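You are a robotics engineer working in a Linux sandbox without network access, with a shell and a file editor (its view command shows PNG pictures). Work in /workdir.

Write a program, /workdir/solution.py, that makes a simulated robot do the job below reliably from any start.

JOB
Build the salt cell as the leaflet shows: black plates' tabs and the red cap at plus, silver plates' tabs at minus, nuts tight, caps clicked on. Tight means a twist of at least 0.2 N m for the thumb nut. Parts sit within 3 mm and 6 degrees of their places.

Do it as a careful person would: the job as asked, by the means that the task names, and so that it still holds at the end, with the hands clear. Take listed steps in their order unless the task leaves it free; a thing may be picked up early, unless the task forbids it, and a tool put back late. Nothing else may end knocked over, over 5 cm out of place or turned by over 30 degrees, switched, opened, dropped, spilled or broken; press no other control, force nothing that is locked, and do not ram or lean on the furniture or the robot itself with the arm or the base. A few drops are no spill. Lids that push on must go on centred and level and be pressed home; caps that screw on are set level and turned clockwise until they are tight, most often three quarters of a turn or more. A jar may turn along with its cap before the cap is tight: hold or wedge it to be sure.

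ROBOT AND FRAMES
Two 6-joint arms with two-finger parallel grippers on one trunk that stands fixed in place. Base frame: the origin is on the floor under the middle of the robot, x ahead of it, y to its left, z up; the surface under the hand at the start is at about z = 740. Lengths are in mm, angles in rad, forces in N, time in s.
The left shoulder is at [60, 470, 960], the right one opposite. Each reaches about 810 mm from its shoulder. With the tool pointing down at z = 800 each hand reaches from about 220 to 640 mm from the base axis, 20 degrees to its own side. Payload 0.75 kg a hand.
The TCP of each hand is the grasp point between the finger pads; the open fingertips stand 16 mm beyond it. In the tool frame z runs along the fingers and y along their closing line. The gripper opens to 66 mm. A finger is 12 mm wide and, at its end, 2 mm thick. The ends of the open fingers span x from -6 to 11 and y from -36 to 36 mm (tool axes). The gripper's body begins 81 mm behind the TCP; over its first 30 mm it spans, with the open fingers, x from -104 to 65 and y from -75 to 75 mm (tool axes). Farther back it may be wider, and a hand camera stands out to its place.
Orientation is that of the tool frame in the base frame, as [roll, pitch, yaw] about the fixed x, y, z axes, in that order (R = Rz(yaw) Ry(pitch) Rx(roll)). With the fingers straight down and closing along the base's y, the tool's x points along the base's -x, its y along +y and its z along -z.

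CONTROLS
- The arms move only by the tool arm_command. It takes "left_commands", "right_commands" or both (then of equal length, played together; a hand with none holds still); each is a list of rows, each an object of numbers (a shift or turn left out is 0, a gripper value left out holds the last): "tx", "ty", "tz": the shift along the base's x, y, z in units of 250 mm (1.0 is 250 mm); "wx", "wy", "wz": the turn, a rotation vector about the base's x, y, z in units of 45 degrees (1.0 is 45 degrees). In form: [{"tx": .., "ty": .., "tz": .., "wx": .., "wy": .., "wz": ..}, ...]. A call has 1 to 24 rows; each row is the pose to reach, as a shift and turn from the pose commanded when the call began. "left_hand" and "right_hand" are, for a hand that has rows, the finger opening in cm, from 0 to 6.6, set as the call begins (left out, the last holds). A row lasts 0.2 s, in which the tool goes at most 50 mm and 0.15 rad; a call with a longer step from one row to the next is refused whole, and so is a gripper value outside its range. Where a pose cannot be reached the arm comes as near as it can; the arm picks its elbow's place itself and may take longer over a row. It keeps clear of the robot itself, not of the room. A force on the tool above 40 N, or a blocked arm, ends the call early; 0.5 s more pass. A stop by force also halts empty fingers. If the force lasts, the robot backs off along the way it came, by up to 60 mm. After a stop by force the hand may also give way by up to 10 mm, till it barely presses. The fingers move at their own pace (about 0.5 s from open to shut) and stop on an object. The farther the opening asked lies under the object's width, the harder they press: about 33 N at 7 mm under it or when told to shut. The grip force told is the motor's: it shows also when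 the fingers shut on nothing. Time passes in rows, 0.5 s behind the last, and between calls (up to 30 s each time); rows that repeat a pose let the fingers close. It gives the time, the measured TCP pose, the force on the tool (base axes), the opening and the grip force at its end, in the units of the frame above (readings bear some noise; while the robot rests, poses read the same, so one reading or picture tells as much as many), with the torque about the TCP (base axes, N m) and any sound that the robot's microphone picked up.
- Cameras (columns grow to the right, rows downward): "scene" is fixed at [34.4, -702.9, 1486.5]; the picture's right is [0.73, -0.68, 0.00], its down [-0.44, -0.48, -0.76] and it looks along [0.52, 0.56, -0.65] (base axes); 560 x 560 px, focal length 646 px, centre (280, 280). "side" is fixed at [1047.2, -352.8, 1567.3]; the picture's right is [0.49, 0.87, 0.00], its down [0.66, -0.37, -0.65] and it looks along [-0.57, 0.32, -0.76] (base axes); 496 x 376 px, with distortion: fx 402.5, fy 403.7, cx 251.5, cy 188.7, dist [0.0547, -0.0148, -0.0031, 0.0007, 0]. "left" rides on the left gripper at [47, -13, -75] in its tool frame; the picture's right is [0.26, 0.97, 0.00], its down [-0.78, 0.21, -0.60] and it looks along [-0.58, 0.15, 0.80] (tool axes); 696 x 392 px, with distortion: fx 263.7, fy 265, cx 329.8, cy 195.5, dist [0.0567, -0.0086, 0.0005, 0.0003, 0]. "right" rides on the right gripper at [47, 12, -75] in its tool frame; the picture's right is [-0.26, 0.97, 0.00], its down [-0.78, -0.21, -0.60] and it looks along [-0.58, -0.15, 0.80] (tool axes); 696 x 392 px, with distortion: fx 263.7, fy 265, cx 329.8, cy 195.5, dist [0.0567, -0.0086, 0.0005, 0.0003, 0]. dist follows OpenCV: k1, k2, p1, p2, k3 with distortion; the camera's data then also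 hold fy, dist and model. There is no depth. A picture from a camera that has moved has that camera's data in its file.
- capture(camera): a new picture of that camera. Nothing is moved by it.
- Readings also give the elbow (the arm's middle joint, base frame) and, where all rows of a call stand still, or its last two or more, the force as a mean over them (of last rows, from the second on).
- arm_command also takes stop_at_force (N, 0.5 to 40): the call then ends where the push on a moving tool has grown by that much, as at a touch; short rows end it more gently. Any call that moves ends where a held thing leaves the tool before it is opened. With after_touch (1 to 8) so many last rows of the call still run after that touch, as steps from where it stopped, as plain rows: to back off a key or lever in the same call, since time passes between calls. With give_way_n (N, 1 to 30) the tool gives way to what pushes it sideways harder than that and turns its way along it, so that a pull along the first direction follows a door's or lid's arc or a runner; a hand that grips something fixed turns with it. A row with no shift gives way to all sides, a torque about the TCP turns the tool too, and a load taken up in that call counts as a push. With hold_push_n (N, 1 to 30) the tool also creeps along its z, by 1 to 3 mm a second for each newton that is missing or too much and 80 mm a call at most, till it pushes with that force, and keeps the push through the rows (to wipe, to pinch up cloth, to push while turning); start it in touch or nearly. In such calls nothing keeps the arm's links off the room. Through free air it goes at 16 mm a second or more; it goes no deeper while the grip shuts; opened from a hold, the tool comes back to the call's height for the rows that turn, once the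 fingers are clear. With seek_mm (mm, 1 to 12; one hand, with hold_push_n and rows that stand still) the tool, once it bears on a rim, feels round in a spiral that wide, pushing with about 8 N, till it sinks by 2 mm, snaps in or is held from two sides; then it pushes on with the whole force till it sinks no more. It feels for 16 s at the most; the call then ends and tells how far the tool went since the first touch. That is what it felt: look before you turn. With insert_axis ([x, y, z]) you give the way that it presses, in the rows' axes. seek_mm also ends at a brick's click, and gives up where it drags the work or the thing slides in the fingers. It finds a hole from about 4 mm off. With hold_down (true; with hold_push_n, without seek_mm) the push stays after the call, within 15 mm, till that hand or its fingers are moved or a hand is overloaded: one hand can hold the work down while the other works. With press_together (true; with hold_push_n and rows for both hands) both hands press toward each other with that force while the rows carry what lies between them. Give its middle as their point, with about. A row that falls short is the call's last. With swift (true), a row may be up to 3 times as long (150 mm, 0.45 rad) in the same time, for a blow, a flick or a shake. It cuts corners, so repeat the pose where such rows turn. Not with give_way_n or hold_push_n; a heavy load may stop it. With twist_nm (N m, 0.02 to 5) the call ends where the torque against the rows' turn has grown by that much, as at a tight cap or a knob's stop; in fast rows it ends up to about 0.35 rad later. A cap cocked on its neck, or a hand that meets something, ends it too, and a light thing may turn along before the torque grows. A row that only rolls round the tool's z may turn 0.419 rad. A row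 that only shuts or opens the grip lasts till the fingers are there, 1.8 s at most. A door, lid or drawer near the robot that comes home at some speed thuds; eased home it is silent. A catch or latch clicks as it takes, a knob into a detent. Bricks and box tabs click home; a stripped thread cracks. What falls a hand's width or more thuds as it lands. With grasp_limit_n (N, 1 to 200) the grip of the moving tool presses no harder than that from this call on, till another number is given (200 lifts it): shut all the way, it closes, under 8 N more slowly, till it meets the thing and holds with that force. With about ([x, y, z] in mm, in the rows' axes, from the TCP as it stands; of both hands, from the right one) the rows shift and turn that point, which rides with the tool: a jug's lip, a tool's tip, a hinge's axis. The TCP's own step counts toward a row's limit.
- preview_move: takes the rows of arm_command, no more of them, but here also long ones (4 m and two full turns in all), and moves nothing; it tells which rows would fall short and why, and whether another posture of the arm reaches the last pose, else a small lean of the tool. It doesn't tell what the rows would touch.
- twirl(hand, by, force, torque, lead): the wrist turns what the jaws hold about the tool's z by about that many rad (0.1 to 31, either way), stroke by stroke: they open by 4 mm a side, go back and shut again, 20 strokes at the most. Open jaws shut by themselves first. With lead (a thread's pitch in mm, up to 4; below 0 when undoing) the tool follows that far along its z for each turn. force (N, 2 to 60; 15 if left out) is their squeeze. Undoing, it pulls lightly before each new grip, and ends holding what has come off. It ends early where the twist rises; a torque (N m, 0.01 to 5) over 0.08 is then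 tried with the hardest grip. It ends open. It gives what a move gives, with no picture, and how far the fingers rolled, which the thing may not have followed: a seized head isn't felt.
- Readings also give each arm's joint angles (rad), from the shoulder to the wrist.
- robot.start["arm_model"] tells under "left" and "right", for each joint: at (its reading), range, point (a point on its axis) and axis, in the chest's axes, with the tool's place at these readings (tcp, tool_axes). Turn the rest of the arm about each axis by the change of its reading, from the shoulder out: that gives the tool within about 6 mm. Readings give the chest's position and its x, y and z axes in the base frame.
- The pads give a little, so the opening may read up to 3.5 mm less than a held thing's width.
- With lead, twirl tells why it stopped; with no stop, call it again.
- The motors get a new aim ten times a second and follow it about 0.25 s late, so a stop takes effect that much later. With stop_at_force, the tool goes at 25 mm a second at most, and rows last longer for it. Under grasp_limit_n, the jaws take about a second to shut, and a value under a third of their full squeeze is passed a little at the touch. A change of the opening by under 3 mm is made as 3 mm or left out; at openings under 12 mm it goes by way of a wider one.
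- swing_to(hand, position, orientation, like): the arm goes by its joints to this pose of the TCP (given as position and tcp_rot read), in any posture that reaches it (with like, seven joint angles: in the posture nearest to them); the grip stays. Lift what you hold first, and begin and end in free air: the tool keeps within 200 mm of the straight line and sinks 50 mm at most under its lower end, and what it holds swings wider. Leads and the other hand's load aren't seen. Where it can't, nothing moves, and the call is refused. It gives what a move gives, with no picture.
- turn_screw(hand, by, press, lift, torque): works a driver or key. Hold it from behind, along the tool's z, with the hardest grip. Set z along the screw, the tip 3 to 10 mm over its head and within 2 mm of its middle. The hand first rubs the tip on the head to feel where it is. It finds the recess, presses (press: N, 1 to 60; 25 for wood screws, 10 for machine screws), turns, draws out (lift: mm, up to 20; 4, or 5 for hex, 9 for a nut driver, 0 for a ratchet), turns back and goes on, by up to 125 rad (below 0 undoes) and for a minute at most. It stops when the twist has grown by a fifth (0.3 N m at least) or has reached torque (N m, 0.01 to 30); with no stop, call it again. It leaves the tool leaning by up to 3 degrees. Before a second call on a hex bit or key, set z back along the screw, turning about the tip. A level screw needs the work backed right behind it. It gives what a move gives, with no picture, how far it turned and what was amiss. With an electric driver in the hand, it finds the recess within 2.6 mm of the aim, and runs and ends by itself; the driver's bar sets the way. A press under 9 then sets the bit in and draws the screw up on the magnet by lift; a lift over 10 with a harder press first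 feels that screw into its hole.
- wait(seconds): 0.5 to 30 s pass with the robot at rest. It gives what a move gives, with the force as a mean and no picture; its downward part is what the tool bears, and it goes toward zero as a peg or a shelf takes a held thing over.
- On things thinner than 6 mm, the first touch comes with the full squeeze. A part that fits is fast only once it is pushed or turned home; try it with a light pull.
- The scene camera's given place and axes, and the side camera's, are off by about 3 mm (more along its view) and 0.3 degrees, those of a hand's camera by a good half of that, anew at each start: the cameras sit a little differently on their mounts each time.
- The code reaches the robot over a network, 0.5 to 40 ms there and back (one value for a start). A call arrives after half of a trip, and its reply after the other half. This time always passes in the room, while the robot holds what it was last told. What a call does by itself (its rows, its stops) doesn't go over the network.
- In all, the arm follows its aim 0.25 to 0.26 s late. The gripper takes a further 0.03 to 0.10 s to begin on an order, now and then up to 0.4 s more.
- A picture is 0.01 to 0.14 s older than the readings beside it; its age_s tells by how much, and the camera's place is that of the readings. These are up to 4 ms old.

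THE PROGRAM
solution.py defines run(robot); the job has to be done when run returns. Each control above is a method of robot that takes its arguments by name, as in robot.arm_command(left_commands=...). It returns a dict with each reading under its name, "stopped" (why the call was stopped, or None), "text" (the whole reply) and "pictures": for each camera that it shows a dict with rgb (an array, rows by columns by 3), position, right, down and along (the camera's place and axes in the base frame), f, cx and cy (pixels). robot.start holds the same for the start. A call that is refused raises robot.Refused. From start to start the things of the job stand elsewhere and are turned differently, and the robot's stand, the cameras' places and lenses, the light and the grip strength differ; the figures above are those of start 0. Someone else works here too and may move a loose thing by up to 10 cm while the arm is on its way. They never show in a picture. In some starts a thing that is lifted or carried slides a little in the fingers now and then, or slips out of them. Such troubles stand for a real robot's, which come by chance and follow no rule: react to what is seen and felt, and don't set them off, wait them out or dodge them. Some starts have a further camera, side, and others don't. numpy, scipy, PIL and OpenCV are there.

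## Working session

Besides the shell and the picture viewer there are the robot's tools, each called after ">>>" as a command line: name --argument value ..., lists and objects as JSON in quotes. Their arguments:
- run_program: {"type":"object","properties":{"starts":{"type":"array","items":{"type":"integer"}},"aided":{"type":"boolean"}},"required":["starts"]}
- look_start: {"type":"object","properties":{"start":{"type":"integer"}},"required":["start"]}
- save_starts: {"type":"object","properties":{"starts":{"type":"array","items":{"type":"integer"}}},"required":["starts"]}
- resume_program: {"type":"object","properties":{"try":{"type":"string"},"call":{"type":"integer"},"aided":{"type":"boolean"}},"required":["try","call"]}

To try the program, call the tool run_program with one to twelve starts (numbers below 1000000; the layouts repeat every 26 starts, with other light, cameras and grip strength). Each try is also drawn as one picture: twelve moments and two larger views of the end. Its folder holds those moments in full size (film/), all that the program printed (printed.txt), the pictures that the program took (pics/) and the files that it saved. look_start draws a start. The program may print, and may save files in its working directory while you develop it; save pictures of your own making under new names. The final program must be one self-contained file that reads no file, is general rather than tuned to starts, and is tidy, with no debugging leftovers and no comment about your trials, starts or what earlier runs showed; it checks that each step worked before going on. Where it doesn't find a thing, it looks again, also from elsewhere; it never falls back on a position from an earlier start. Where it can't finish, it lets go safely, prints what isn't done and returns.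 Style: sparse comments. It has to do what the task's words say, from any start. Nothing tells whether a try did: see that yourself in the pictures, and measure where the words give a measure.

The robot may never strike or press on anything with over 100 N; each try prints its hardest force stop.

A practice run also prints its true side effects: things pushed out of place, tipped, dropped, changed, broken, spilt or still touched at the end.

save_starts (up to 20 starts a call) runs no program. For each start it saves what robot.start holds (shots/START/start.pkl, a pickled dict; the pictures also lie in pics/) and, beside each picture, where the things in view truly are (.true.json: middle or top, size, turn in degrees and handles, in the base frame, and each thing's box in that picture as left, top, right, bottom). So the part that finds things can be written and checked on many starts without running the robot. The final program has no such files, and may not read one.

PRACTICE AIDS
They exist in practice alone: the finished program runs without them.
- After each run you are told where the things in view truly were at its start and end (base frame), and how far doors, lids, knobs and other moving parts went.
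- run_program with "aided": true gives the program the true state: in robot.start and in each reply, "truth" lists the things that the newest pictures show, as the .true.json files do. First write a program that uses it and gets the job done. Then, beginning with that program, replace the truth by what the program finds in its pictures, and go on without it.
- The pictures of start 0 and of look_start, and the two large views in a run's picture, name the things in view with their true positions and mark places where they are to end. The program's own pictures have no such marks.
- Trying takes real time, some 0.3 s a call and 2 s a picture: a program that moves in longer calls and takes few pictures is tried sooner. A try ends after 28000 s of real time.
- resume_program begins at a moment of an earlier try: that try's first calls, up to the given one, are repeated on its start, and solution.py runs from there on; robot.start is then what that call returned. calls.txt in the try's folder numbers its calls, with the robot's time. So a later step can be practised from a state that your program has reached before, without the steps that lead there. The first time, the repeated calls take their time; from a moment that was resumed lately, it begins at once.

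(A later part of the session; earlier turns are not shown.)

```bash
cd /workdir/dev; cat src/f_find.py src/g_plan.py
```

```text
# ---------------------------------------------------------------- finding things

REACH = 745
ODD = 2.3
STEP = 1.5
GRID = np.stack(np.meshgrid(np.arange(140, 880, STEP), np.arange(-820, 720, STEP), [TABLE], indexing='ij'), -1)[:, :, 0]
WITHIN_REACH = (np.hypot(GRID[..., 0] - 60, abs(GRID[..., 1]) - 470) < REACH) & (GRID[..., 0] > 215)
SPOTS = GRID[::14, ::14][WITHIN_REACH[::14, ::14]]
RACKED = ('black plate', 'silver plate', 'bar')
Find = namedtuple('Find', 'share pose')


@cache
def stencils(kind, yaw):
    """For each height of a kind's main colour: a filter that rewards its face and punishes what lies around it."""
    faces = [s for s in SHAPES[kind] if s.material == SHAPES[kind][0].material and s.edges]
    if 'cap' in kind:
        faces = [box('jet', (-CAP_RADIUS, CAP_RADIUS), (-CAP_LENGTH / 2, CAP_LENGTH / 2), (0, CAP_RADIUS))]
    half = int(max(norm(np.maximum(abs(s.lo), abs(s.hi))[:2]) for s in faces) / STEP) + 6
    spots = np.stack(np.meshgrid(*[np.arange(-half, half + 1) * STEP] * 2, [0], indexing='ij'), -1)[:, :, 0] @ rot_z(yaw)
    gaps = [s.distance(spots + s.middle * UP) for s in faces]
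    outside = np.min(gaps, 0)
    filters = []
    for top in sorted({s.hi[2] for s in faces}):
        gap = np.min([g for g, s in zip(gaps, faces) if s.hi[2] == top], 0)
        face, around = gap < 0, (outside > 1) & (gap < 7)
        hole = np.any([norm(spots[..., :2] - (x, y), axis=-1) < r - 0.5 for x, y, r in faces[0].holes] or [gap > 999], 0)
        face &= ~hole
        weights = face / face.sum() - around / around.sum()
        if kind == 'ring':
            weights = (weights + face / face.sum() - hole / hole.sum()) / 2
        filters.append((top, weights.astype(np.float32)))
    return filters


def candidates(view, kind, level):
    """Scores and poses at which the picture's colours look like this kind, the best first."""
    features = colour_features(view.image)
    yaws = [0] if kind in ('ring', 'nut') else np.arange(0, 180 if kind == 'bar' or 'cap' in kind else 360, 7.5) * DEG
    rows, columns = np.nonzero(norm(GRID - view.camera[:3, 3], axis=-1) < 520)
    window = np.s_[rows.min():rows.max(), columns.min():columns.max()]
    grid, maps, scores = GRID[window], {}, []
    for top, _ in stencils(kind, 0):
        pixels = view.pixels(grid + (level - TABLE + top) * UP)
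        seen = view.sample(features, pixels)
        like = seen @ [-1, 1, 1] if kind == 'ring' else np.exp(-strangeness(seen, SHAPES[kind][0].material) ** 2 / 8)
        maps[top] = (like * view.visible(pixels)).astype(np.float32)
    for yaw in yaws:
        scores.append(np.mean([cv2.filter2D(maps[top], -1, weights) for top, weights in stencils(kind, yaw)], 0))
    best, turn = np.max(scores, 0) * (WITHIN_REACH[window] & view.covers(grid)), np.argmax(scores, 0)
    peaks = np.argwhere((best == cv2.dilate(best, np.ones((11, 11)))) & (best > 0.25))
    peaks = sorted(map(tuple, peaks), key=lambda peak: -best[peak])
    return [(best[peak], resting(kind, *grid[peak][:2], yaws[turn[peak]], level)) for peak in peaks]


def settled(view, kind, pose):
    """A plate or the bar is sought at a rack's height. With no wood beside it, it lies on the table."""
    beside = [(side * (SHAPES[kind][0].hi[0] + gap), y, -4) for side in SIDES for gap in (4, 9) for y in range(-40, 41, 10)]
    if kind not in RACKED or view.oddness(carry(pose, beside), 'wood') < 2.5:
        return pose
    ray = pose[:3, 3] - view.camera[:3, 3]
    return shifted(pose, ray * (TABLE - pose[2, 3]) / ray[2])


def flip(kind):
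    return frame(CAP_LENGTH * UP, rot_y(np.pi)) if 'cap' in kind else frame(R=rot_z(np.pi))


def shows_mouth(view, cap):
    """Whether there is a dark hole where a cap's crown is thought to be."""
    circle = np.array([rot_z(a)[0] for a in np.arange(12) * 30 * DEG])
    middles = np.array([(x, y, CAP_LENGTH) for x, y in product(np.arange(-3.5, 3.6, 0.5), repeat=2)])[:, None]
    hole, rim = (view.sample(view.image, view.pixels(carry(cap.pose, middles + radius * circle))).mean(-1) for radius in (1.5, 4.6))
    LOG('mouth', np.min(hole.mean(1) / np.percentile(rim, 15, axis=1)))
    return np.any(hole.mean(1) < 0.75 * np.percentile(rim, 15, axis=1))


def try_way(view, kind, pose, others):
    """Fits one thing alone. Gives the share of its edges that are found, and its pose."""
    basis = np.zeros((len(others) + 2, 6, 6))
    basis[1] = np.kron(np.eye(2), pose[:3, :3]) @ np.sqrt(lying(kind, 2, 4))
    unknowns, _, sought, found = view.fit([(SHAPES[kind], pose), *[(other.solids, other.pose) for other in others]], basis)
    whole = len(view.model_edges([(SHAPES[kind], pose)], masked=False)[0])
    return Find(found[0] / max(sought[0], 0.95 * whole, 12), twisted(pose, basis[1] @ unknowns))


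def try_out(view, kind, pose, others):
    ways = [pose, pose @ flip(kind)][:1 if kind in ('ring', 'nut', 'bar') else 2]
    return max((try_way(view, kind, way, others) for way in ways), key=lambda find: find.share)


def clearance(things, points):
    """How far each point lies beside the nearest of these things."""
    gaps = np.full(np.shape(points)[:-1], 99.0)
    for thing in things:
        middle = carry(thing.pose, (thing.low + thing.high) / 2)
        local = carry(inv(thing.pose), np.multiply(points, [1, 1, 0]) + middle * UP)
        gaps = np.minimum(gaps, box('wood', *zip(thing.low, thing.high)).distance(local))
    return gaps


class Scout:
    """Finds the things, and with them the arms' errors."""

    def __init__(self, robot):
        self.robot, self.world = robot, World()
        self.hands = [Hand(robot, self.world, side) for side in ('right', 'left')]
        self.active, self.chance = self.hands[0], np.random.default_rng(0)
        self.interest = np.ones(len(SPOTS))  # how much another look at each spot is worth
        self.patience = np.ones(len(SPOTS))  # how much a doubtful find there adds to that

    def nearest(self, spot):
        return min(self.hands, key=lambda hand: norm(spot - hand.shoulder))

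    def engage(self, hand):
        for other in self.hands:
            if other is not hand:
                other.park()
        self.active = hand
        return hand

    def missing(self, kind):
        return (1 if kind == 'cell' else PARTS[kind].count) - sum(thing.kind == kind for thing in self.world.things)

    def detect(self, hand, view, kind):
        world, main = self.world, SHAPES[kind][0]
        for score, pose in candidates(view, kind, TABLE + RACK_TOP * (kind in RACKED))[:4 + 2 * PARTS[kind].count]:
            others = [thing for thing in world.things if thing.kind not in ('rack', 'jig') and thing.carrier is not hand]
            odd = view.oddness(carry(pose, np.linspace(main.lo, main.hi, 22)[3:-3]), main.material)
            if self.missing(kind) and clearance(others, pose[:3, 3]) > main.hi[0] - 4 and odd < ODD:
                near = [thing for thing in others if clearance([thing], pose[:3, 3]) < 90]
                share, pose = try_out(view, kind, settled(view, kind, pose), near)
                DETECT(kind, score, share, pose, odd)
                if share > 0.85:
                    world.discover(kind, pose, lying(kind, 2.5, 2.5), hand.camera)
                elif score > 0.42 or share > 0.6:
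                    self.follow_up(pose, main.hi[1] + 25)

    def find_cell(self, hand, view):
        world = self.world
        for score, pose in candidates(view, 'cell', TABLE)[:2]:
            world.add('cell', pose, lying('cell', 0.5, 0.2), world.discover('jig', pose, lying('jig', 6, 4), hand.camera))
            if world.observe(hand.camera, view, 0.8, 4):
                return
            world.things.clear()
            self.follow_up(pose, 120)

    def follow_up(self, pose, radius):
        around = norm(SPOTS - pose[:3, 3], axis=1) < radius
        self.interest += around * self.patience * 150 / max(around.sum(), 1)
        self.patience[around] *= 0.5

    def scan(self, vantage, kinds, least=0.55, tries=1):
        """Looks from a vantage, drops what isn't there and adds what is new. Tells whether known things fitted."""
        hand, world = vantage.hand, self.world
        self.engage(hand)
        hand.travel(vantage.pose, 66)
        view = hand.capture()
        self.interest *= np.where(view.covers(SPOTS), 0.3, 1)
        if not world.cell:
            return self.find_cell(hand, view)
        fitted = world.observe(hand.camera, view, least, tries)
        SCAN(self, hand, view, fitted)
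        if fitted or tries == 1:
            for thing in world.things[2:]:
                if thing.carrier is None and thing.sought > 15 and thing.match < 0.3:
                    world.things.remove(thing)
            for kind in filter(self.missing, kinds):
                self.detect(hand, view, kind)
        return fitted

    def search(self, kinds, views=25):
        """Looks about, from the most promising vantage each time, till none of these kinds is missing."""
        for _ in range(views):
            if not any(map(self.missing, kinds)):
                return
            options = []
            for spot in self.chance.choice(SPOTS, 14, p=self.interest ** 2 / (self.interest ** 2).sum()):
                for hand, roll in product({self.nearest(spot), self.nearest(spot + self.active.shoulder * [0, 0.3, 0])}, (0, -1.4, 1.4, -2.6, 2.6)):
                    cost, _, pose = hand.vantage(spot, roll)
                    gain = self.interest[hand.sample_view.covers(SPOTS, pose @ hand.camera.seat)].sum() + 1e-9
                    effort = 1 + cost / 8 + abs(hand.solve(pose) - hand.q).max() / 8 + (hand is not self.active)
                    options.append(Vantage(effort / gain, hand, pose))
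            with suppress(Trouble):
                self.scan(min(options, key=cost_of), kinds)

    def need(self, kind):
        """The loose things of a kind, which are sought if none is known."""
        if not self.world.loose(kind):
            self.interest += 0.05
            self.search([kind])
        if not self.world.loose(kind):
            raise Trouble(f'no {kind} is to be found')
        return self.world.loose(kind)

    def survey(self):
        self.interest = np.exp(-abs(SPOTS[:, 1]) / 200) * SPOTS[:, 0]
        self.search(['cell'])
        if not self.world.cell:
            raise Trouble('the cell is not to be found')
        self.interest = np.exp(-(SPOTS[:, 1] / 700) ** 2)
        for hand in self.hands:
            fits = 0
            for roll in (1.3, 0, 2.6, 0.7, 2.0, -1.0):
                if fits < 3:
                    vantage = hand.vantage(self.world.cell.place + [0, 20, 0], -roll * np.sign(hand.shoulder[1]))
                    fits += self.scan(vantage, PARTS, 0.75, 15)
            if fits < 2:
                raise Trouble(f'the {hand.side} camera does not make out the cell')
        self.search(PARTS)
        self.add_racks()

    def add_racks(self):
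        """A rack lies under each row of three."""
        racked = [thing for thing in self.world.things if thing.kind in RACKED and thing.place[2] > TABLE + 5]
        while racked:
            row = [thing for thing in racked if norm(thing.place - racked[0].place) < 2.3 * RACK_PITCH]
            middle = np.mean([thing.place for thing in row], 0)
            self.world.add('rack', frame((*middle[:2], TABLE), row[0].pose[:3, :3]), lying('rack', 1, 1))
            racked = [thing for thing in racked if thing not in row]


# ---------------------------------------------------------------- choosing grips

PAD = np.concatenate([np.linspace(a, b, 150) for a, b in (
    ((-17.8, 0, -30), (-2.7, 0, 16.4)), ((-2.7, 0, 16.4), (9.3, 0, 16.4)), ((9.3, 0, 16.4), (17.2, 0, -30)))])
TILTS = {np.pi: (12, 20, 28, 35, 39, 42), 0: (0, 12, 22, 30, 36, 41, 45, 49)}  # with the camera on top, and underneath
Grip = namedtuple('Grip', 'cost seat tilt exact')
Leg = namedtuple('Leg', 'cost hand part turn seat berth', defaults=[None] * 5)


def twins(kind, pose):
    """The turns about the upright that leave a part as it is."""
    step = PARTS[kind].symmetry if abs(pose[2, 2]) > 0.7 else 360
    return [frame(R=rot_z(a * DEG)) for a in range(0, 360, step)]


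@cache
def grips(kind, level):
    """The ways to hold a kind that rests at this height: pinched along its x, with the tool leaning along its y.

    Only with the camera on top is the view good enough for exact work. A long part reaches farther when it is held
    near its end, and a plate also when the tool cants to one side.
    """
    facts, rest = PARTS[kind], resting(kind, 0, 0, 0, level)
    sides = (1,) if len(twins(kind, rest)) > 1 else (-1, 1) if 'cap' in kind else (1, -1)
    ends = (1, 1.17, 1.55) if facts.spot[1] else (1,)
    found = []
    for side, end, roll in product(sides, ends, TILTS):
        spot = carry(rest, np.multiply(facts.spot, [1, side * end, 1]))
        for tilt, cant in product(TILTS[roll], (0, -4.5, 4.5)):
            if cant and not ('plate' in kind and tilt > 35 and level > TABLE):
                continue
            R = rot_y(cant * DEG) @ pointing(side * np.pi / 2, tilt * DEG, roll)
            bite = min(facts.bite + abs(R[2, 1]) * facts.width / 2, spot[2] - TABLE - 0.3)
            middle = PAD[np.nonzero(np.diff(PAD @ R[2] < (PAD @ R[2]).min() + bite))[0]].mean(0)
            cost = ((tilt - 33) / 20) ** 2 + 2 * (end - 1) + 2 * bool(cant)
            found.append(Grip(cost, inv(frame(spot - R @ middle, R)) @ rest, tilt, (roll > 0) != ('cap' in kind)))
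    return sorted(found, key=cost_of)


class Approach:
    """Tool poses to come down on from `rise` above. What they cost is worked out in full only when asked for."""

    def __init__(self, hand, poses, opening, rise, spare):
        self.hand, self.opening, self.spare = hand, opening, spare
        self.columns = [[shifted(pose, h * UP) for h in np.linspace(0, rise, int(rise / 30) + 2)] for pose in poses]
        self.costs = np.array([hand.strain(pose) for pose in poses])
        self.rolls = np.array([hand.solve(pose)[5] for pose in poses])
        self.settled = np.zeros(len(poses), bool)

    def settle(self, index):
        if not self.settled[index]:
            column = self.columns[index]
            gap = self.hand.room(column, self.opening, spare=self.spare).min()
            self.costs[index] = max(self.costs[index], self.hand.strain(column[-1]) - 2, np.inf if gap < 1 else 0)
            self.costs[index] += (max(8 - gap, 0) / 3) ** 2 + 3 * self.hand.nears_leaflet(column, self.opening)
            self.settled[index] = True
        return self.costs[index]


class Errand:
    """Taking a kind of part to one of several berths."""

    def __init__(self, kind, berths, rise=HOVER, spare=(), exact=False):
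        self.kind, self.berths, self.rise, self.spare, self.exact = kind, berths, rise, list(spare), exact
        self.endings = {}

    def leg(self, hands, part, pose=None, spare=()):
        """The cheapest way to do it in one go, from where the part lies or from `pose`."""
        pose = part.pose if pose is None else pose
        turns, opening = twins(self.kind, pose), PARTS[self.kind].opening
        level = max(round(carry(pose, part.corners)[:, 2].min()), TABLE)
        best = Leg(np.inf)
        for hand in hands:
            if max(norm((place[:3, 3] - hand.shoulder)[:2]) for place in (pose, self.berths[0])) > REACH + 50:
                continue
            for grip in grips(self.kind, level):
                if grip.cost >= best.cost or self.exact and not grip.exact:
                    continue
                key = hand, grip.seat.round(3).tobytes()
                if key not in self.endings:
                    poses = [berth @ inv(grip.seat) for berth in self.berths]
                    self.endings[key] = Approach(hand, poses, opening, self.rise, self.spare + [part])
                end = self.endings[key]
                if grip.cost + end.costs.min() >= best.cost:
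                    continue
                start = Approach(hand, [pose @ turn @ inv(grip.seat) for turn in turns], opening, HOVER, [part, *spare])
                winding = 0.3 * abs(start.rolls[:, None] - end.rolls) + 0.1 * abs(start.rolls[:, None] - hand.q[5])
                while True:
                    costs = grip.cost + start.costs[:, None] + end.costs + winding
                    i, j = np.unravel_index(costs.argmin(), costs.shape)
                    if costs[i, j] >= best.cost:
                        break
                    if start.settled[i] and end.settled[j]:
                        best = Leg(costs[i, j], hand, part, turns[i], grip.seat, self.berths[j])
                    start.settle(i)
                    end.settle(j)
        return best


def free_places(hands, part, obstacles, movable=()):
    """Some well spread poses for a part on the table within these hands' reach, the most promising first.

    The first hand is the one that takes the part from there.
    """
    turns = twins(part.kind, resting(part.kind, 0, 0, 0, TABLE))
    poses = np.array([resting(part.kind, x, y, yaw * DEG, TABLE) for x in range(270, 520, 20)
                      for y in range(-560, 400, 20) for yaw in range(0, 360 // len(turns), 15)])
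    costs = norm(poses[:, :3, 3] - part.place, axis=1) / 500
    for hand, tilt in zip(hands, (39, 20)):
        seat = next(grip.seat for grip in grips(part.kind, TABLE + 10) if grip.tilt == tilt)
        wrists = np.array([carry(turn @ inv(seat), -HAND * UP) for turn in turns])
        wrists = wrists @ poses[:, :3, :3].transpose(0, 2, 1) + poses[:, None, :3, 3]
        stretch = np.maximum(abs(norm(wrists - hand.shoulder, axis=-1) - 400) - 110, 0) / 35
        costs += (stretch ** 2 + (np.maximum(PLINTH.hi[0] + 40 - wrists[..., 0], 0) / 12) ** 2).min(1)
    poses, costs = poses[costs < 25], costs[costs < 25]
    rim = shell(*zip(part.low, part.high), 16) @ poses[:, :3, :3].transpose(0, 2, 1) + poses[:, None, :3, 3]
    gaps = clearance(obstacles, rim).min(1)
    costs += np.where(gaps < 10, np.inf, (np.maximum(45 - gaps, 0) / 22) ** 2)
    costs += [len(in_the_way(pose, movable)) for pose in poses]
    places = []
    while len(places) < 30 and (costs < np.inf).any():
        places.append(poses[costs.argmin()])
        costs[norm((poses - places[-1])[:, :3, [0, 3]] * [90, 1], axis=(1, 2)) < 38] = np.inf
    return places


def in_the_way(site, parts):
    """The parts that lie where a plate is to be passed on, or where the hand comes down behind it."""
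    return [part for part in parts
            if SHAPES['site'][0].distance((part.place - site[:3, 3]) @ site[:3, :3] * [1, 1, 0]) < part.high[0] + 3]
```

```bash
cd /workdir/dev; cat src/h_task.py
```

```text
# ---------------------------------------------------------------- handling parts

FAIR = 5  # for a leg that costs less than this, no better one is sought
SMALL = ('ring', 'nut', 'red cap', 'black cap')
Relay = namedtuple('Relay', 'cost part place', defaults=[None] * 2)
Choice = namedtuple('Choice', 'cost what')


class Fitter(Scout):
    """Picks parts up and puts them down."""

    def __init__(self, robot):
        super().__init__(robot)
        self.site = []  # the room that is kept free around the bar while plates are passed on

    def pick(self, leg):
        hand, part, facts = leg.hand, leg.part, PARTS[leg.part.kind]

        def over(height):
            return shifted(part.pose @ leg.turn @ inv(leg.seat), height * UP)

        self.engage(hand)
        hand.travel(over(HOVER), facts.opening)
        for _ in range(3):
            view = hand.look()
            if part.match < 0.5:
                raise Lost(part, 'is not where it was')
            if 'cap' in part.kind and unit(hand.camera.place - part.place) @ part.pose[:3, 2] > 0.5 and shows_mouth(view, part):
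                self.world.put(part, part.pose @ flip(part.kind), lying(part.kind, 2, 4))
                raise Trouble(f'the {part.kind} lies the other way round')
            if norm(twist_between(hand.pose, over(HOVER))[:2]) < 6:
                break
            hand.go(over(HOVER))
        hand.move([hand.solve(over(height)) for height in (22, 14, 9, 5, 1)], touch=True)
        hand.grip(0)
        if abs(hand.opening - facts.width) > 4:
            hand.grip(facts.opening)
            hand.go(over(HOVER))
            raise Lost(part, 'was missed')
        seat = inv(hand.pose) @ part.pose @ leg.turn
        R = rot_of(np.cross(seat[:3, 0], leg.seat[:3, 0])) @ seat[:3, :3]
        spot = carry(inv(leg.seat), leg.seat[:3, 3] * 0 + [0, 0, 12])
        spot[0] = 0
        self.world.put(part, hand.pose @ frame(carry(seat, spot) * [1, 0, 1] - R @ spot, R),
                       spread(1, np.multiply(1.5, facts.play)), hand)
        hand.go(shifted(hand.pose, HOVER * UP), step=16)

    def release(self, hand, rest, doubt, carrier=None):
        part = hand.load
        hand.grip(PARTS[part.kind].opening)
        self.world.put(part, rest, doubt, carrier)

    def set_down(self, leg):
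        hand, part = leg.hand, leg.part

        def over(height):
            return shifted(leg.berth @ inv(part.seat), height * UP)

        hand.travel(over(HOVER))
        hand.look()
        hand.move([hand.solve(over(height)) for height in (22, 14, 9, 5, 2)], touch=True)
        slip = twist_between(leg.berth, part.pose) * [1, 1, 0, 0, 0, 1]
        self.release(hand, twisted(leg.berth, slip), lying(part.kind, 2.0, 2.0))
        hand.go(shifted(hand.pose, HOVER * UP), step=16)
        hand.look()

    def shift(self, part, place, spare=()):
        berths = [place @ turn for turn in twins(part.kind, place)]
        leg = Errand(part.kind, berths, spare=spare).leg(self.hands, part)
        if leg.cost < np.inf:
            self.pick(leg)
            self.set_down(leg)
        return leg.cost < np.inf

    def obstacles(self, *but):
        return [thing for thing in self.world.things + self.site if thing not in but]

    def clear_away(self, part):
        """Moves a part to a free place nearby."""
        places = free_places([self.nearest(part.place)], part, self.obstacles(part))
        if not any(self.shift(part, place) for place in places[:8]):
            self.drag(part)

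    def drag(self, part):
        """Sets one fingertip into the hole of a part that is beyond a pinch, and draws it nearer."""
        hand = self.engage(self.nearest(part.place))
        tips = np.array([(x, side * 34.1, 16) for x in FINGER_TIP[:2, 0] for side in SIDES])
        holes = [(x, y, 0) for x, y, _ in part.solids[0].holes] or [part.high * UP / 2]
        hole = min(holes, key=lambda hole: norm(carry(part.pose, hole) - hand.shoulder))
        top = carry(part.pose, part.corners)[:, 2].max()
        rim, obstacles = shell(*zip(part.low, part.high), 8), [thing for thing in self.obstacles(part) if thing.kind != 'rack']

        def over(R, height, by=0):
            hook = carry(part.pose, hole) * [1, 1, 0] + top * UP
            return frame(hook + by + height * UP - R @ tips[np.argmin(tips @ R[2])], R)

        def drawn(by):
            """A long part swings about its far end."""
            if len(holes) == 1:
                return shifted(part.pose, by)
            hook, pivot = carry(part.pose, np.outer([1, -1.3], hole))
            return frame(hook + by, rot_z(heading(hook + by - pivot) - heading(hook - pivot))) @ shifted(part.pose, -hook)

        turns = [pointing(heading(part.place - hand.shoulder) + aside * DEG, tilt * DEG, roll * DEG)
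                 for aside, tilt, roll in product(range(-30, 36, 5), range(32, 60, 3), range(10, 360, 20))]
        starts = Approach(hand, [over(R, -2) for R in turns], 66, 20, [part])
        for index in np.argsort(starts.costs)[:600]:
            starts.settle(index)
        ways = [50 * rot_z(a * DEG)[0] for a in range(0, 360, 15)] if len(holes) == 1 else np.outer((-22, 22), part.pose[:3, 0])
        best = Choice(np.inf, None)
        for way in ways:
            gain = norm(part.place - hand.shoulder) - norm(part.place + way - hand.shoulder)
            gaps = [clearance(obstacles, carry(drawn(way * share), rim)).min() for share in (0, 0.5, 1)]
            if (gain > 5 or gaps[0] < 10) and gaps[1] > min(gaps[0], 9) and gaps[2] > 9:
                for index in np.argsort(np.where(starts.settled, starts.costs, np.inf))[:10]:
                    later = Approach(hand, [over(turns[index], -2, way * k / 4) for k in (1, 2, 3, 4)], 66, 20, [part])
                    cost = starts.settle(index) + max(map(later.settle, range(4))) - gain / 10 - min(gaps[2], 40) / 10
                    best = min(best, Choice(cost, (turns[index], way)), key=cost_of)
        if best.cost == np.inf:
            raise Trouble(f'a {part.kind} is out of reach')
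        R, way = best.what
        LOG('drag', way, best.cost, hand.solve(over(R, 0)), hand.room([over(R, -2, way * k) for k in (0, .5, 1)], 66, spare=[part]))
        hand.travel(over(R, 20), 66)
        hand.look()
        if part.match < 0.5:
            raise Lost(part, 'is not where it was')
        hand.move([hand.solve(over(R, height)) for height in (14, 9, 5, 2, -1, -4)], touch=True)
        hand.move([hand.solve(over(R, -4, way * share)) for share in np.linspace(0, 1, 12)[1:]], touch=True)
        moved = (hand.pose - over(R, 0))[:3, 3] * [1, 1, 0]
        hand.go(shifted(hand.pose, 22 * UP), step=8)
        self.world.put(part, drawn(moved), lying(part.kind, 4, 5))
        hand.look()
        LOG('dragged', moved, part.match)
        if part.match < 0.5:
            raise Lost(part, 'did not come along')

    def relay(self, errand, part):
        """The best place to set a part down on its way. A plate, hard to pinch on the table, is laid on the bar."""
        small = [thing for kind in SMALL for thing in self.world.loose(kind)] * ('plate' in part.kind)
        spare = small + self.need('bar') if 'plate' in part.kind else []
        if 'plate' in part.kind:
            bar = spare[-1]
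            places = [bar.pose @ turn for turn in twins('bar', bar.pose) if bar.place[2] < TABLE + 5]
            places += free_places(self.hands, part, self.obstacles(*spare, *self.site), small)
            places = [shifted(place, bar.high * UP) for place in places]
        else:
            hands = [self.nearest(errand.berths[0][:3, 3]), self.nearest(part.place)]
            places = free_places(hands, part, self.obstacles(part))
        found = []
        for place in places:
            cost = errand.leg(self.hands, part, place, spare).cost + len(in_the_way(place, small))
            if cost < np.inf:
                berths = [place @ turn for turn in twins(part.kind, place)]
                cost += Errand(part.kind, berths, spare=spare).leg(self.hands, part).cost
            if cost < np.inf:
                found.append(Relay(cost + 4 * ('plate' in part.kind and not self.bar_under(place)), part, place))
                if len(found) > 7 or found[-1].cost < FAIR:
                    break
        return min(found, key=cost_of, default=Relay(np.inf))

    def bar_under(self, place):
        bar, = self.world.loose('bar')
        return norm(bar.place + bar.high * UP - place[:3, 3]) < 8 and abs(bar.pose[:3, 0] @ place[:3, 0]) > 0.99

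    def pass_on(self, part, place):
        bar = self.world.loose('bar') * ('plate' in part.kind)
        if bar:
            self.site = [Thing('site', place)]
            for other in in_the_way(place, [thing for kind in SMALL for thing in self.world.loose(kind)]):
                self.clear_away(other)
            if not self.bar_under(place) and not self.shift(bar[0], shifted(place, -bar[0].high * UP)):
                raise Trouble('the bar cannot be laid under the plate')
            place = shifted(place, (bar[0].place - place[:3, 3]) * [1, 1, 0])
        if not self.shift(part, place, bar):
            raise Trouble(f'the {part.kind} cannot be passed on')

    def fetch(self, errand):
        """Gets a part into a grip that suits the errand, by way of the table if need be."""
        for number in range(4):
            parts = sorted(self.need(errand.kind), key=lambda part: norm(part.place - self.hands[0].shoulder))
            direct, relay = Leg(np.inf), Relay(np.inf)
            for part in parts:
                if direct.cost > FAIR:
                    direct = min(direct, errand.leg(self.hands, part), key=cost_of)
            for part in parts:
                if direct.cost > FAIR and relay.cost == np.inf:
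                    relay = self.relay(errand, part)
            if direct.cost < relay.cost + 2 + 5 * number:
                self.pick(direct)
                return direct
            if relay.cost < np.inf:
                self.pass_on(relay.part, relay.place)
            else:
                self.drag(parts[0])
        raise Trouble(f'no way was found to take a {errand.kind}')

    def put_aside(self, hand):
        part = hand.load
        for place in free_places([hand], part, self.obstacles(part)):
            berths = [place @ turn for turn in twins(part.kind, place)]
            ending = Approach(hand, [berth @ inv(part.seat) for berth in berths], PARTS[part.kind].opening, HOVER, [part])
            best = ending.costs.argmin()
            if ending.settle(best) < 12:
                return self.set_down(Leg(0, hand, part, berth=berths[best]))
        raise Trouble(f'there is no place for the {part.kind}')

    def recover(self, trouble):
        """Empties the hand and looks for what has gone astray."""
        if isinstance(trouble, Lost) and trouble.part in self.world.things:
            self.world.things.remove(trouble.part)
            self.interest = np.exp(-norm(SPOTS - trouble.part.place, axis=1) / 90)
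            self.patience[:] = 1
            self.search([trouble.part.kind], 12)
        elif self.active.load:
            self.put_aside(self.active)

    def persist(self, action, *arguments):
        """Does something, and begins it anew after a trouble."""
        trouble = None
        for _ in range(8):
            try:
                if trouble:
                    self.recover(trouble)
                return action(*arguments)
            except Trouble as new:
                LOG('TROUBLE', new)
                trouble = new
        raise trouble
```

```bash
cd /workdir/dev; cat src/i_build.py; cat devrun.py xh2.py xf.py mk.sh
```

```text
# ---------------------------------------------------------------- the job

NOSE = 2 * DEG  # a plate comes down with its near hole first
STACK_TOP = BOSS_TOP + 50
NUT_TURNS, PITCH = 5.5, 1.0
TIGHT = 0.2
LOOSE_FITS = RACKED + ('ring',)
BEHIND = box('wood', (0, 300), (-100, 145), (-20, 20))


def steps():
    """The leaflet's steps: each part's kind and its place in the cell's frame."""
    layers, level = [], BOSS_TOP
    for kind in ('black plate', 'silver plate') * 2:
        layers += [(kind, (0, 0, level))] + [('ring', (0, side * ROD_Y, level + 2)) for side in (1, -1)]
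        level += 10
    layers += [('black plate', (0, 0, level)), ('bar', (0, 0, level + 2))]
    layers += [('nut', (0, side * ROD_Y, STACK_TOP)) for side in (1, -1)]
    return layers + [('red cap', (POST_X, POST_Y, HEAD_TOP)), ('black cap', (-POST_X, POST_Y, HEAD_TOP))]


class Builder(Fitter):
    def errand(self, kind, place, top):
        cell = self.world.cell
        berths = [cell.pose @ frame(place) @ turn for turn in twins(kind, frame())]
        below = [thing for thing in self.world.things if thing.carrier is cell and thing.kind in LOOSE_FITS]
        return Errand(kind, berths, top - place[2] + 25, below * (kind in LOOSE_FITS), exact=True)

    def thread(self, leg, berth, top):
        """Pokes at the tips till the held part's holes take them. Gives the tool's pose for a height over the tips."""
        hand, part, cell = leg.hand, leg.part, self.world.cell
        holes = np.array([(x, y, 0) for x, y, _ in part.solids[0].holes] or [0 * UP])
        tips = carry(berth, holes) * [1, 1, 0] + top * UP
        aside = np.zeros(3)

        def over(height, nose=0.0):
            lean = frame(holes[0], rot_x(nose * (len(holes) > 1))) @ frame(-holes[0])
            return cell.pose @ shifted(berth, aside + (top - berth[2, 3] + height) * UP) @ lean @ inv(part.seat)

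        def offsets():
            return carry(inv(cell.pose) @ part.pose, holes) - tips

        hand.travel(over(22, NOSE))
        hand.look()
        for attempt in range(16):
            if attempt % 4 == 0:
                hand.go(over(10, NOSE), step=13)
                hand.look()
            hand.move([hand.solve(over(height, NOSE)) for height in (11, 7, 4, 1, -2, -5, -8)[attempt % 4 == 0:]], touch=True)
            felt = offsets()
            self.world.blur(cell, lying('cell', 0.3, 0.1))
            hand.look()
            seen = offsets()
            LOG('poke', attempt, felt.ravel(), seen.ravel(), aside[:2], round(part.match, 2))
            if np.all(seen[:, 2] < [-4, -1.8][:len(holes)]) and np.all(norm(seen[:, :2], axis=1) < 3):
                aside[:] = 0
                return over
            aside[:2] -= 0.4 * np.clip(seen[:, :2].mean(0), -3, 3)
            hand.go(over(8, NOSE), step=10)
        raise Trouble(f'the {part.kind} does not go on')

    def lower(self, hand, over, level):
        for _ in range(3):
            hand.go(over(level - ROD_TOP + 2), step=9, touch=True)
            LOG('low', carry(inv(self.world.cell.pose), hand.load.place))
            if hand.load.place[2] < self.world.cell.place[2] + level + 7:
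                break
            hand.look()

    def confirm(self, hand, part):
        """Whether a part shows in its place, from here or from above."""
        for roll in (None, 0, -1.3, 1.3):
            if roll is not None:
                hand.travel(hand.vantage(part.place, roll, 200).pose, 66)
            hand.look()
            LOG('confirm', part.kind, part.sought, round(part.match, 2), part.seat[:3, 3])
            if part.match > 0.55:
                return True
        return False

    def lay(self, kind, place):
        top = POST_TOP if 'cap' in kind else ROD_TOP
        leg = self.fetch(self.errand(kind, place, top))
        hand, part, cell = leg.hand, leg.part, self.world.cell
        berth = inv(cell.pose) @ leg.berth
        try:
            over = self.thread(leg, berth, top)
            if kind in LOOSE_FITS:
                self.lower(hand, over, place[2])
        except Lost:
            if norm(carry(inv(cell.pose), part.place)[:2] - place[:2]) > 5:
                raise
        clear = shifted(hand.pose, (cell.place[2] + top + 15 - part.place[2]) * UP)
        rest = shifted(berth, {'nut': NUT_TURNS * PITCH, 'red cap': 1, 'black cap': 1}.get(kind, 0) * UP)
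        self.release(hand, cell.pose @ rest, spread([0.5, 0.5, 0.4], [0.1, 0.1, 0.4]), cell)
        self.world.blur(cell, lying('cell', 0.3, 0.1))
        hand.go(clear)
        if not self.confirm(hand, part):
            raise Lost(part, 'is not in its place')
        return leg

    def come_down(self, hand, part, seat):
        """Brings the open fingers around a part on the cell."""
        self.engage(hand)
        hand.travel(shifted(part.pose @ inv(seat), 25 * UP), PARTS[part.kind].opening)
        hand.look()
        hand.go(part.pose @ inv(seat), step=7)

    def let_go(self, hand, part):
        hand.follow([hand.q], PARTS[part.kind].opening, pause=2, touch=True)
        hand.go(shifted(hand.pose, 25 * UP))
        self.world.blur(self.world.cell, lying('cell', 0.3, 0.1))
        hand.look()

    def snap_on(self, leg):
        """Grips a cap on its post and pushes straight down, harder each time, till it clicks."""
        hand, cap = leg.hand, leg.part
        self.come_down(hand, cap, leg.seat)
        hand.grip(0)
        rest, lever, stopped = hand.aim, forward(hand.q)[1][2], None
        for force in range(5, 34, 4):
            if not stopped and 'snap' not in hand.heard:
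                stopped = hand.send([rest - force * lever / hand.STIFFNESS] * 3)
                LOG('press', force, FORCE(hand), hand.heard)
        hand.arrive(stopped or hand.send([rest] * 2))
        self.world.blur(cap, spread([0, 0, 1], 0))
        self.let_go(hand, cap)
        LOG('snapped', cap.seat[:3, 3], cap.match)
        if 'snap' not in hand.heard:
            raise Trouble(f'the {cap.kind} has not clicked')

    def sweep(self, nut, hand):
        """The longest arc of tool poses, in the cell's frame, on which a hand can turn a nut clockwise."""
        cell = self.world.cell
        axis, best = cell.pose @ frame((*nut.seat[:2, 3], STACK_TOP + 2)), []
        for grip in grips('nut', TABLE + STACK_TOP):
            poses = [axis @ frame(R=rot_z(-a * DEG)) @ inv(grip.seat) for a in range(0, 540, 3)]
            arc = []
            for pose, gap in zip(poses, hand.room(poses, PARTS['nut'].opening, spare=[nut])):
                if gap < 3 or hand.strain(pose) > 5 or hand.nears_leaflet([pose], 66):
                    arc = []
                elif arc and abs(hand.solve(pose) - hand.solve(arc[-1])).max() > 0.15:
                    arc = [pose]
                else:
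                    arc = arc + [pose]
                if len(best) < len(arc) <= 55:
                    best = arc
        return inv(cell.pose) @ np.reshape(best, (-1, 4, 4))

    def tighten(self, nut):
        """Turns a nut, stroke by stroke, till the twist stays high. The pads then slip over its flats, which spares the thread."""
        cell = self.world.cell
        hand, arc = max(((hand, self.sweep(nut, hand)) for hand in self.hands), key=lambda pair: len(pair[1]))
        if len(arc) < 11:
            raise Trouble('there is no room to turn the nut')
        share, idle, firm = (len(arc) - 1) * 3 / 360, [0.0], 0
        marks = np.linspace(0, len(arc) - 1, int(len(arc) / 2.5) + 2)

        def stroke():
            poses = [twisted(arc[int(k)], k % 1 * twist_between(arc[int(k)], arc[int(np.ceil(k))])) for k in marks]
            return [hand.solve(cell.pose @ pose) for pose in poses]

        def twist():
            return -hand.pose[:3, 2] @ hand.reply[hand.side + '_ft_torque'] / abs(hand.pose[2, 2])

        self.come_down(hand, nut, inv(cell.pose @ arc[0]) @ nut.pose)
        for number in range(int(2 * NUT_TURNS / share)):
            path, near = stroke(), nut.seat[2, 3] < STACK_TOP + PITCH or number * share > NUT_TURNS
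            twists = []
            for piece in np.array_split(path[1:], 6 if near else 1):
                hand.follow(piece, 0, pause=0 if twists else 3, touch=True)
                twists.append(twist() - np.median(idle) * near)
            LOG('stroke', number, np.array(twists), hand.opening, nut.seat[2, 3].round(1), round(nut.match, 2), TRUTH(self, nut))
            if hand.opening < PARTS['nut'].width - 5:
                self.let_go(hand, nut)
                raise Trouble('the nut is not between the fingers')
            idle += twists * (not near)
            firm = firm + 1 if near and np.mean(twists) > TIGHT / 2 and max(twists) > 1.25 * TIGHT else 0
            if firm == 2:
                return self.let_go(hand, nut)
            hand.follow(path[-2::-1], 36, pause=2)
            nut.seat[2, 3] = max(nut.seat[2, 3] - share * PITCH, STACK_TOP - 0.5)
            if number % 3 == 0:
                self.world.blur(nut, spread([0, 0, 0.4], 0))
                self.world.blur(cell, lying('cell', 0.3, 0.1))
                hand.look()
        self.let_go(hand, nut)
        raise Trouble('the nut does not get tight')

    def clear_behind(self):
        """Brings forward the small parts that the stack would hide from the hands."""
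        for _ in range(12):
            small = [part for kind in SMALL for part in self.world.loose(kind)]
            hidden = [part for part in small if BEHIND.distance(carry(inv(self.world.cell.pose), part.place)) < 0]
            if hidden:
                self.clear_away(min(hidden, key=lambda part: norm(part.place - self.nearest(part.place).shoulder)))

    def fit(self, kind, place):
        for hand in self.hands:
            hand.heard = ''
        leg = self.persist(self.lay, kind, place)
        if kind == 'nut':
            self.persist(self.tighten, leg.part)
        elif 'cap' in kind:
            self.persist(self.snap_on, leg)

    def withdraw(self):
        """Puts down what is held and takes the hands out of the way."""
        with suppress(Trouble):
            if self.active.load:
                self.put_aside(self.active)
        for hand in self.hands:
            with suppress(Trouble):
                hand.park()


def run(robot):
    builder, left = Builder(robot), steps()
    try:
        builder.persist(builder.survey)
        with suppress(Trouble):
            builder.persist(builder.clear_behind)
        while left:
            builder.fit(*left[0])
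            left.pop(0)
    except Trouble as trouble:
        print(f'Stopped, since {trouble}. Not done: ' + ', '.join(kind for kind, _ in left))
    builder.withdraw()

class Spy:
    def __init__(s,rb): s.rb=rb;s.start=rb.start;s.Refused=rb.Refused;s.log=[];s.n=0;s.truth=None
    def arm_command(s,**k):
        r=s.rb.arm_command(**k);s.n+=1;s.last=r
        if r['stopped']: print('  STOP',s.n,r['stopped'])
        for key in r:
            if 'reach' in key or 'sound' in key or 'heard' in key or 'micro' in key: print('  ',s.n,key,r[key])
        return r
    def capture(s,camera):
        r=s.rb.capture(camera=camera);s.n+=1;s.pic=r['pictures'][camera];s.truth=r.get('truth');return r
    def __getattr__(s,k): return getattr(s.rb,k)
NPIC=[0]
def snap(v,w,tag,s=1.5):
    NPIC[0]+=1
    cv2.imwrite('d%03d_%s.jpg'%(NPIC[0],tag),draw(v,bodies_of(w),s)[...,::-1],[1,92])
SNAP=snap
def raw(rb,cam,tag):
    NPIC[0]+=1;p=rb.capture(camera=cam)['pictures'][cam]
    cv2.imwrite('d%03d_%s.png'%(NPIC[0],tag),np.asarray(p['rgb'])[...,::-1]);return p
def keep(name,w,*more):
    A=[m for m in w.members if isinstance(m,Arm)];R=[a.robot for a in A]
    for a in A: v=a.sample_view;a.lens=(*v.focal,*v.centre,v.lens)
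    st=dict(doubt=w.doubt,members=[{k:(getattr(v,'side',getattr(v,'kind',None)) if k=='carrier' else {kk:vv for kk,vv in v.items() if kk not in('truth','pictures')} if k=='reply' else v) for k,v in m.__dict__.items() if k not in('robot','world','camera','solids','sample_view')} for m in w.members],things=[w.members.index(t) for t in w.things],more=more)
    pickle.dump(st,open(name+'.pkl','wb'))
def restore(path,rb):
    st=pickle.load(open(path,'rb'));w=World();w.doubt=st['doubt'];arms={}
    for d in st['members']:
        if 'side' in d:
            m=Hand.__new__(Hand);m.__dict__.update(d);m.robot,m.world,m.heard=rb,w,'';arms[m.side]=m
        else:
            m=Thing(d['kind'],d['seat']);m.slots=d['slots'];m.carrier=d['carrier']
        w.members.append(m)
    for m in w.members:
        if isinstance(m,Thing):
            m.carrier=arms.get(m.carrier) if m.carrier not in('cell','jig') else [t for t in w.members if getattr(t,'kind','')==m.carrier][-1]
            if m.kind in arms: arms[m.kind].camera=m
    w.things=[w.members[i] for i in st['things']]
    for a in arms.values():
        if a.side+'_joint angles' in rb.start: a.reply=rb.start;a.arrive()
        a.sample_view=View(dict(zip(('f','fy','cx','cy','dist'),a.lens),rgb=np.zeros((392,696,3))),a.camera.pose,a.camera.seat,66) if hasattr(a,'lens') else None
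    return w,arms
def resume(path,rb):
    w,arms=restore(path,rb);b=Builder.__new__(Builder);b.robot,b.world,b.hands,b.site=rb,w,[arms['right'],arms['left']],[]
    b.active=b.hands[0];b.chance=np.random.default_rng(0);b.interest=np.ones(len(SPOTS));b.patience=np.ones(len(SPOTS));return b

def near(w,kind,xy): return min((t for t in w.things if t.kind==kind),key=lambda t:norm(t.place[:2]-xy))
def pinch(R,height,clear=0.3):
    up=R.T@UP;tips=np.array([[-1.7,0,16.4],[8.5,0,16.4]]);low=tips[np.argmin(tips@up)]
    return low+up*(height-clear)
def F(a): return np.array(a.reply[a.side+'_contact_force'])
def servo(a,goal,tol=.6,n=6,tag='',look=True):
    for i in range(n):
        if look: v=a.look()
        G=goal();e=twist_between(a.pose,G);print('  ',tag,i,tw(e),F(a))
        if norm(e[:2])<tol and abs(e[2])<2: break
        a.follow([a.solve(G)])
    return v if look else None
def truth_of(rb,name,xy):
    ts=[t for t in rb.truth or [] if name in t['name']]
    if ts: t=min(ts,key=lambda t:norm(np.array(t['centre'][:2])-xy));return {k:t[k] for k in t if k not in('box','name','size')}
def FORCE(a): return F(a)
def TRUTH(b,t):
    x=truth_of(b.robot,'nut',t.place[:2]);return x and x['yaw']
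_run=run
def run(robot):
    global LOG
    rb=Spy(robot);out=open('log.txt','w');B=[];t0=time.time()
    def LOG(*a):
        print('%4d %4.0f p%d'%(rb.n,getattr(rb,'last',{'t':0})['t'],NPIC[0]),*a,file=out,flush=True)
        if a[0]=='TROUBLE': print(rb.n,*a)
    ob=World.observe;cp=Arm.capture;last=[None]
    def capture(h):
        if last[0]: snap(*last[0],'v',1)
        v=cp(h);last[0]=(v,h.world);return v
    def observe(w,c,v,*a):
        r=ob(w,c,v,*a);last[0]=None
        if getattr(v,'done',0): NPIC[0]-=1
        v.done=1;snap(v,w,'v',1);return r
    World.observe=observe;Arm.capture=capture
    pk=Fitter.pick
    def pick(b,leg):
        P=leg.part.pose@leg.turn@inv(leg.seat)
        LOG('PICK',leg.hand.side,leg.part.kind,leg.part.place.round(),'->',leg.berth[:3,3].round(),'cost %.1f tilt %.0f %s'%(leg.cost,np.arccos(-P[2,2])/DEG,'top' if P[2,0]>.01 else 'under'))
        pk(b,leg);LOG('held',leg.hand.opening,tw(twist_between(leg.seat,leg.part.seat)))
    Fitter.pick=pick
    sv=Scout.survey
    def survey(b):
        sv(b);B.append(b);keep('cal',b.world);LOG('survey',b.world.cell.place,[k for k in PARTS if b.missing(k)])
    Scout.survey=survey
    ps=Fitter.recover
    def recover(b,t): keep('tr%d'%rb.n,b.world);ps(b,t)
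    Fitter.recover=recover
    global DETECT
    def DETECT(kind,score,share,pose,odd=0):
        if share>.6: LOG('det',kind,'%.2f %.2f'%(score,share),pose[:3,3].round())
    _run(rb)
    print('real %.0f cpu %.0f pics %d'%(time.time()-t0,time.process_time(),NPIC[0]))
#!/bin/sh
cd /workdir/dev; cat src/*.py devlib.py devrun.py "$@" > /workdir/solution.py; python -m py_compile /workdir/solution.py
```

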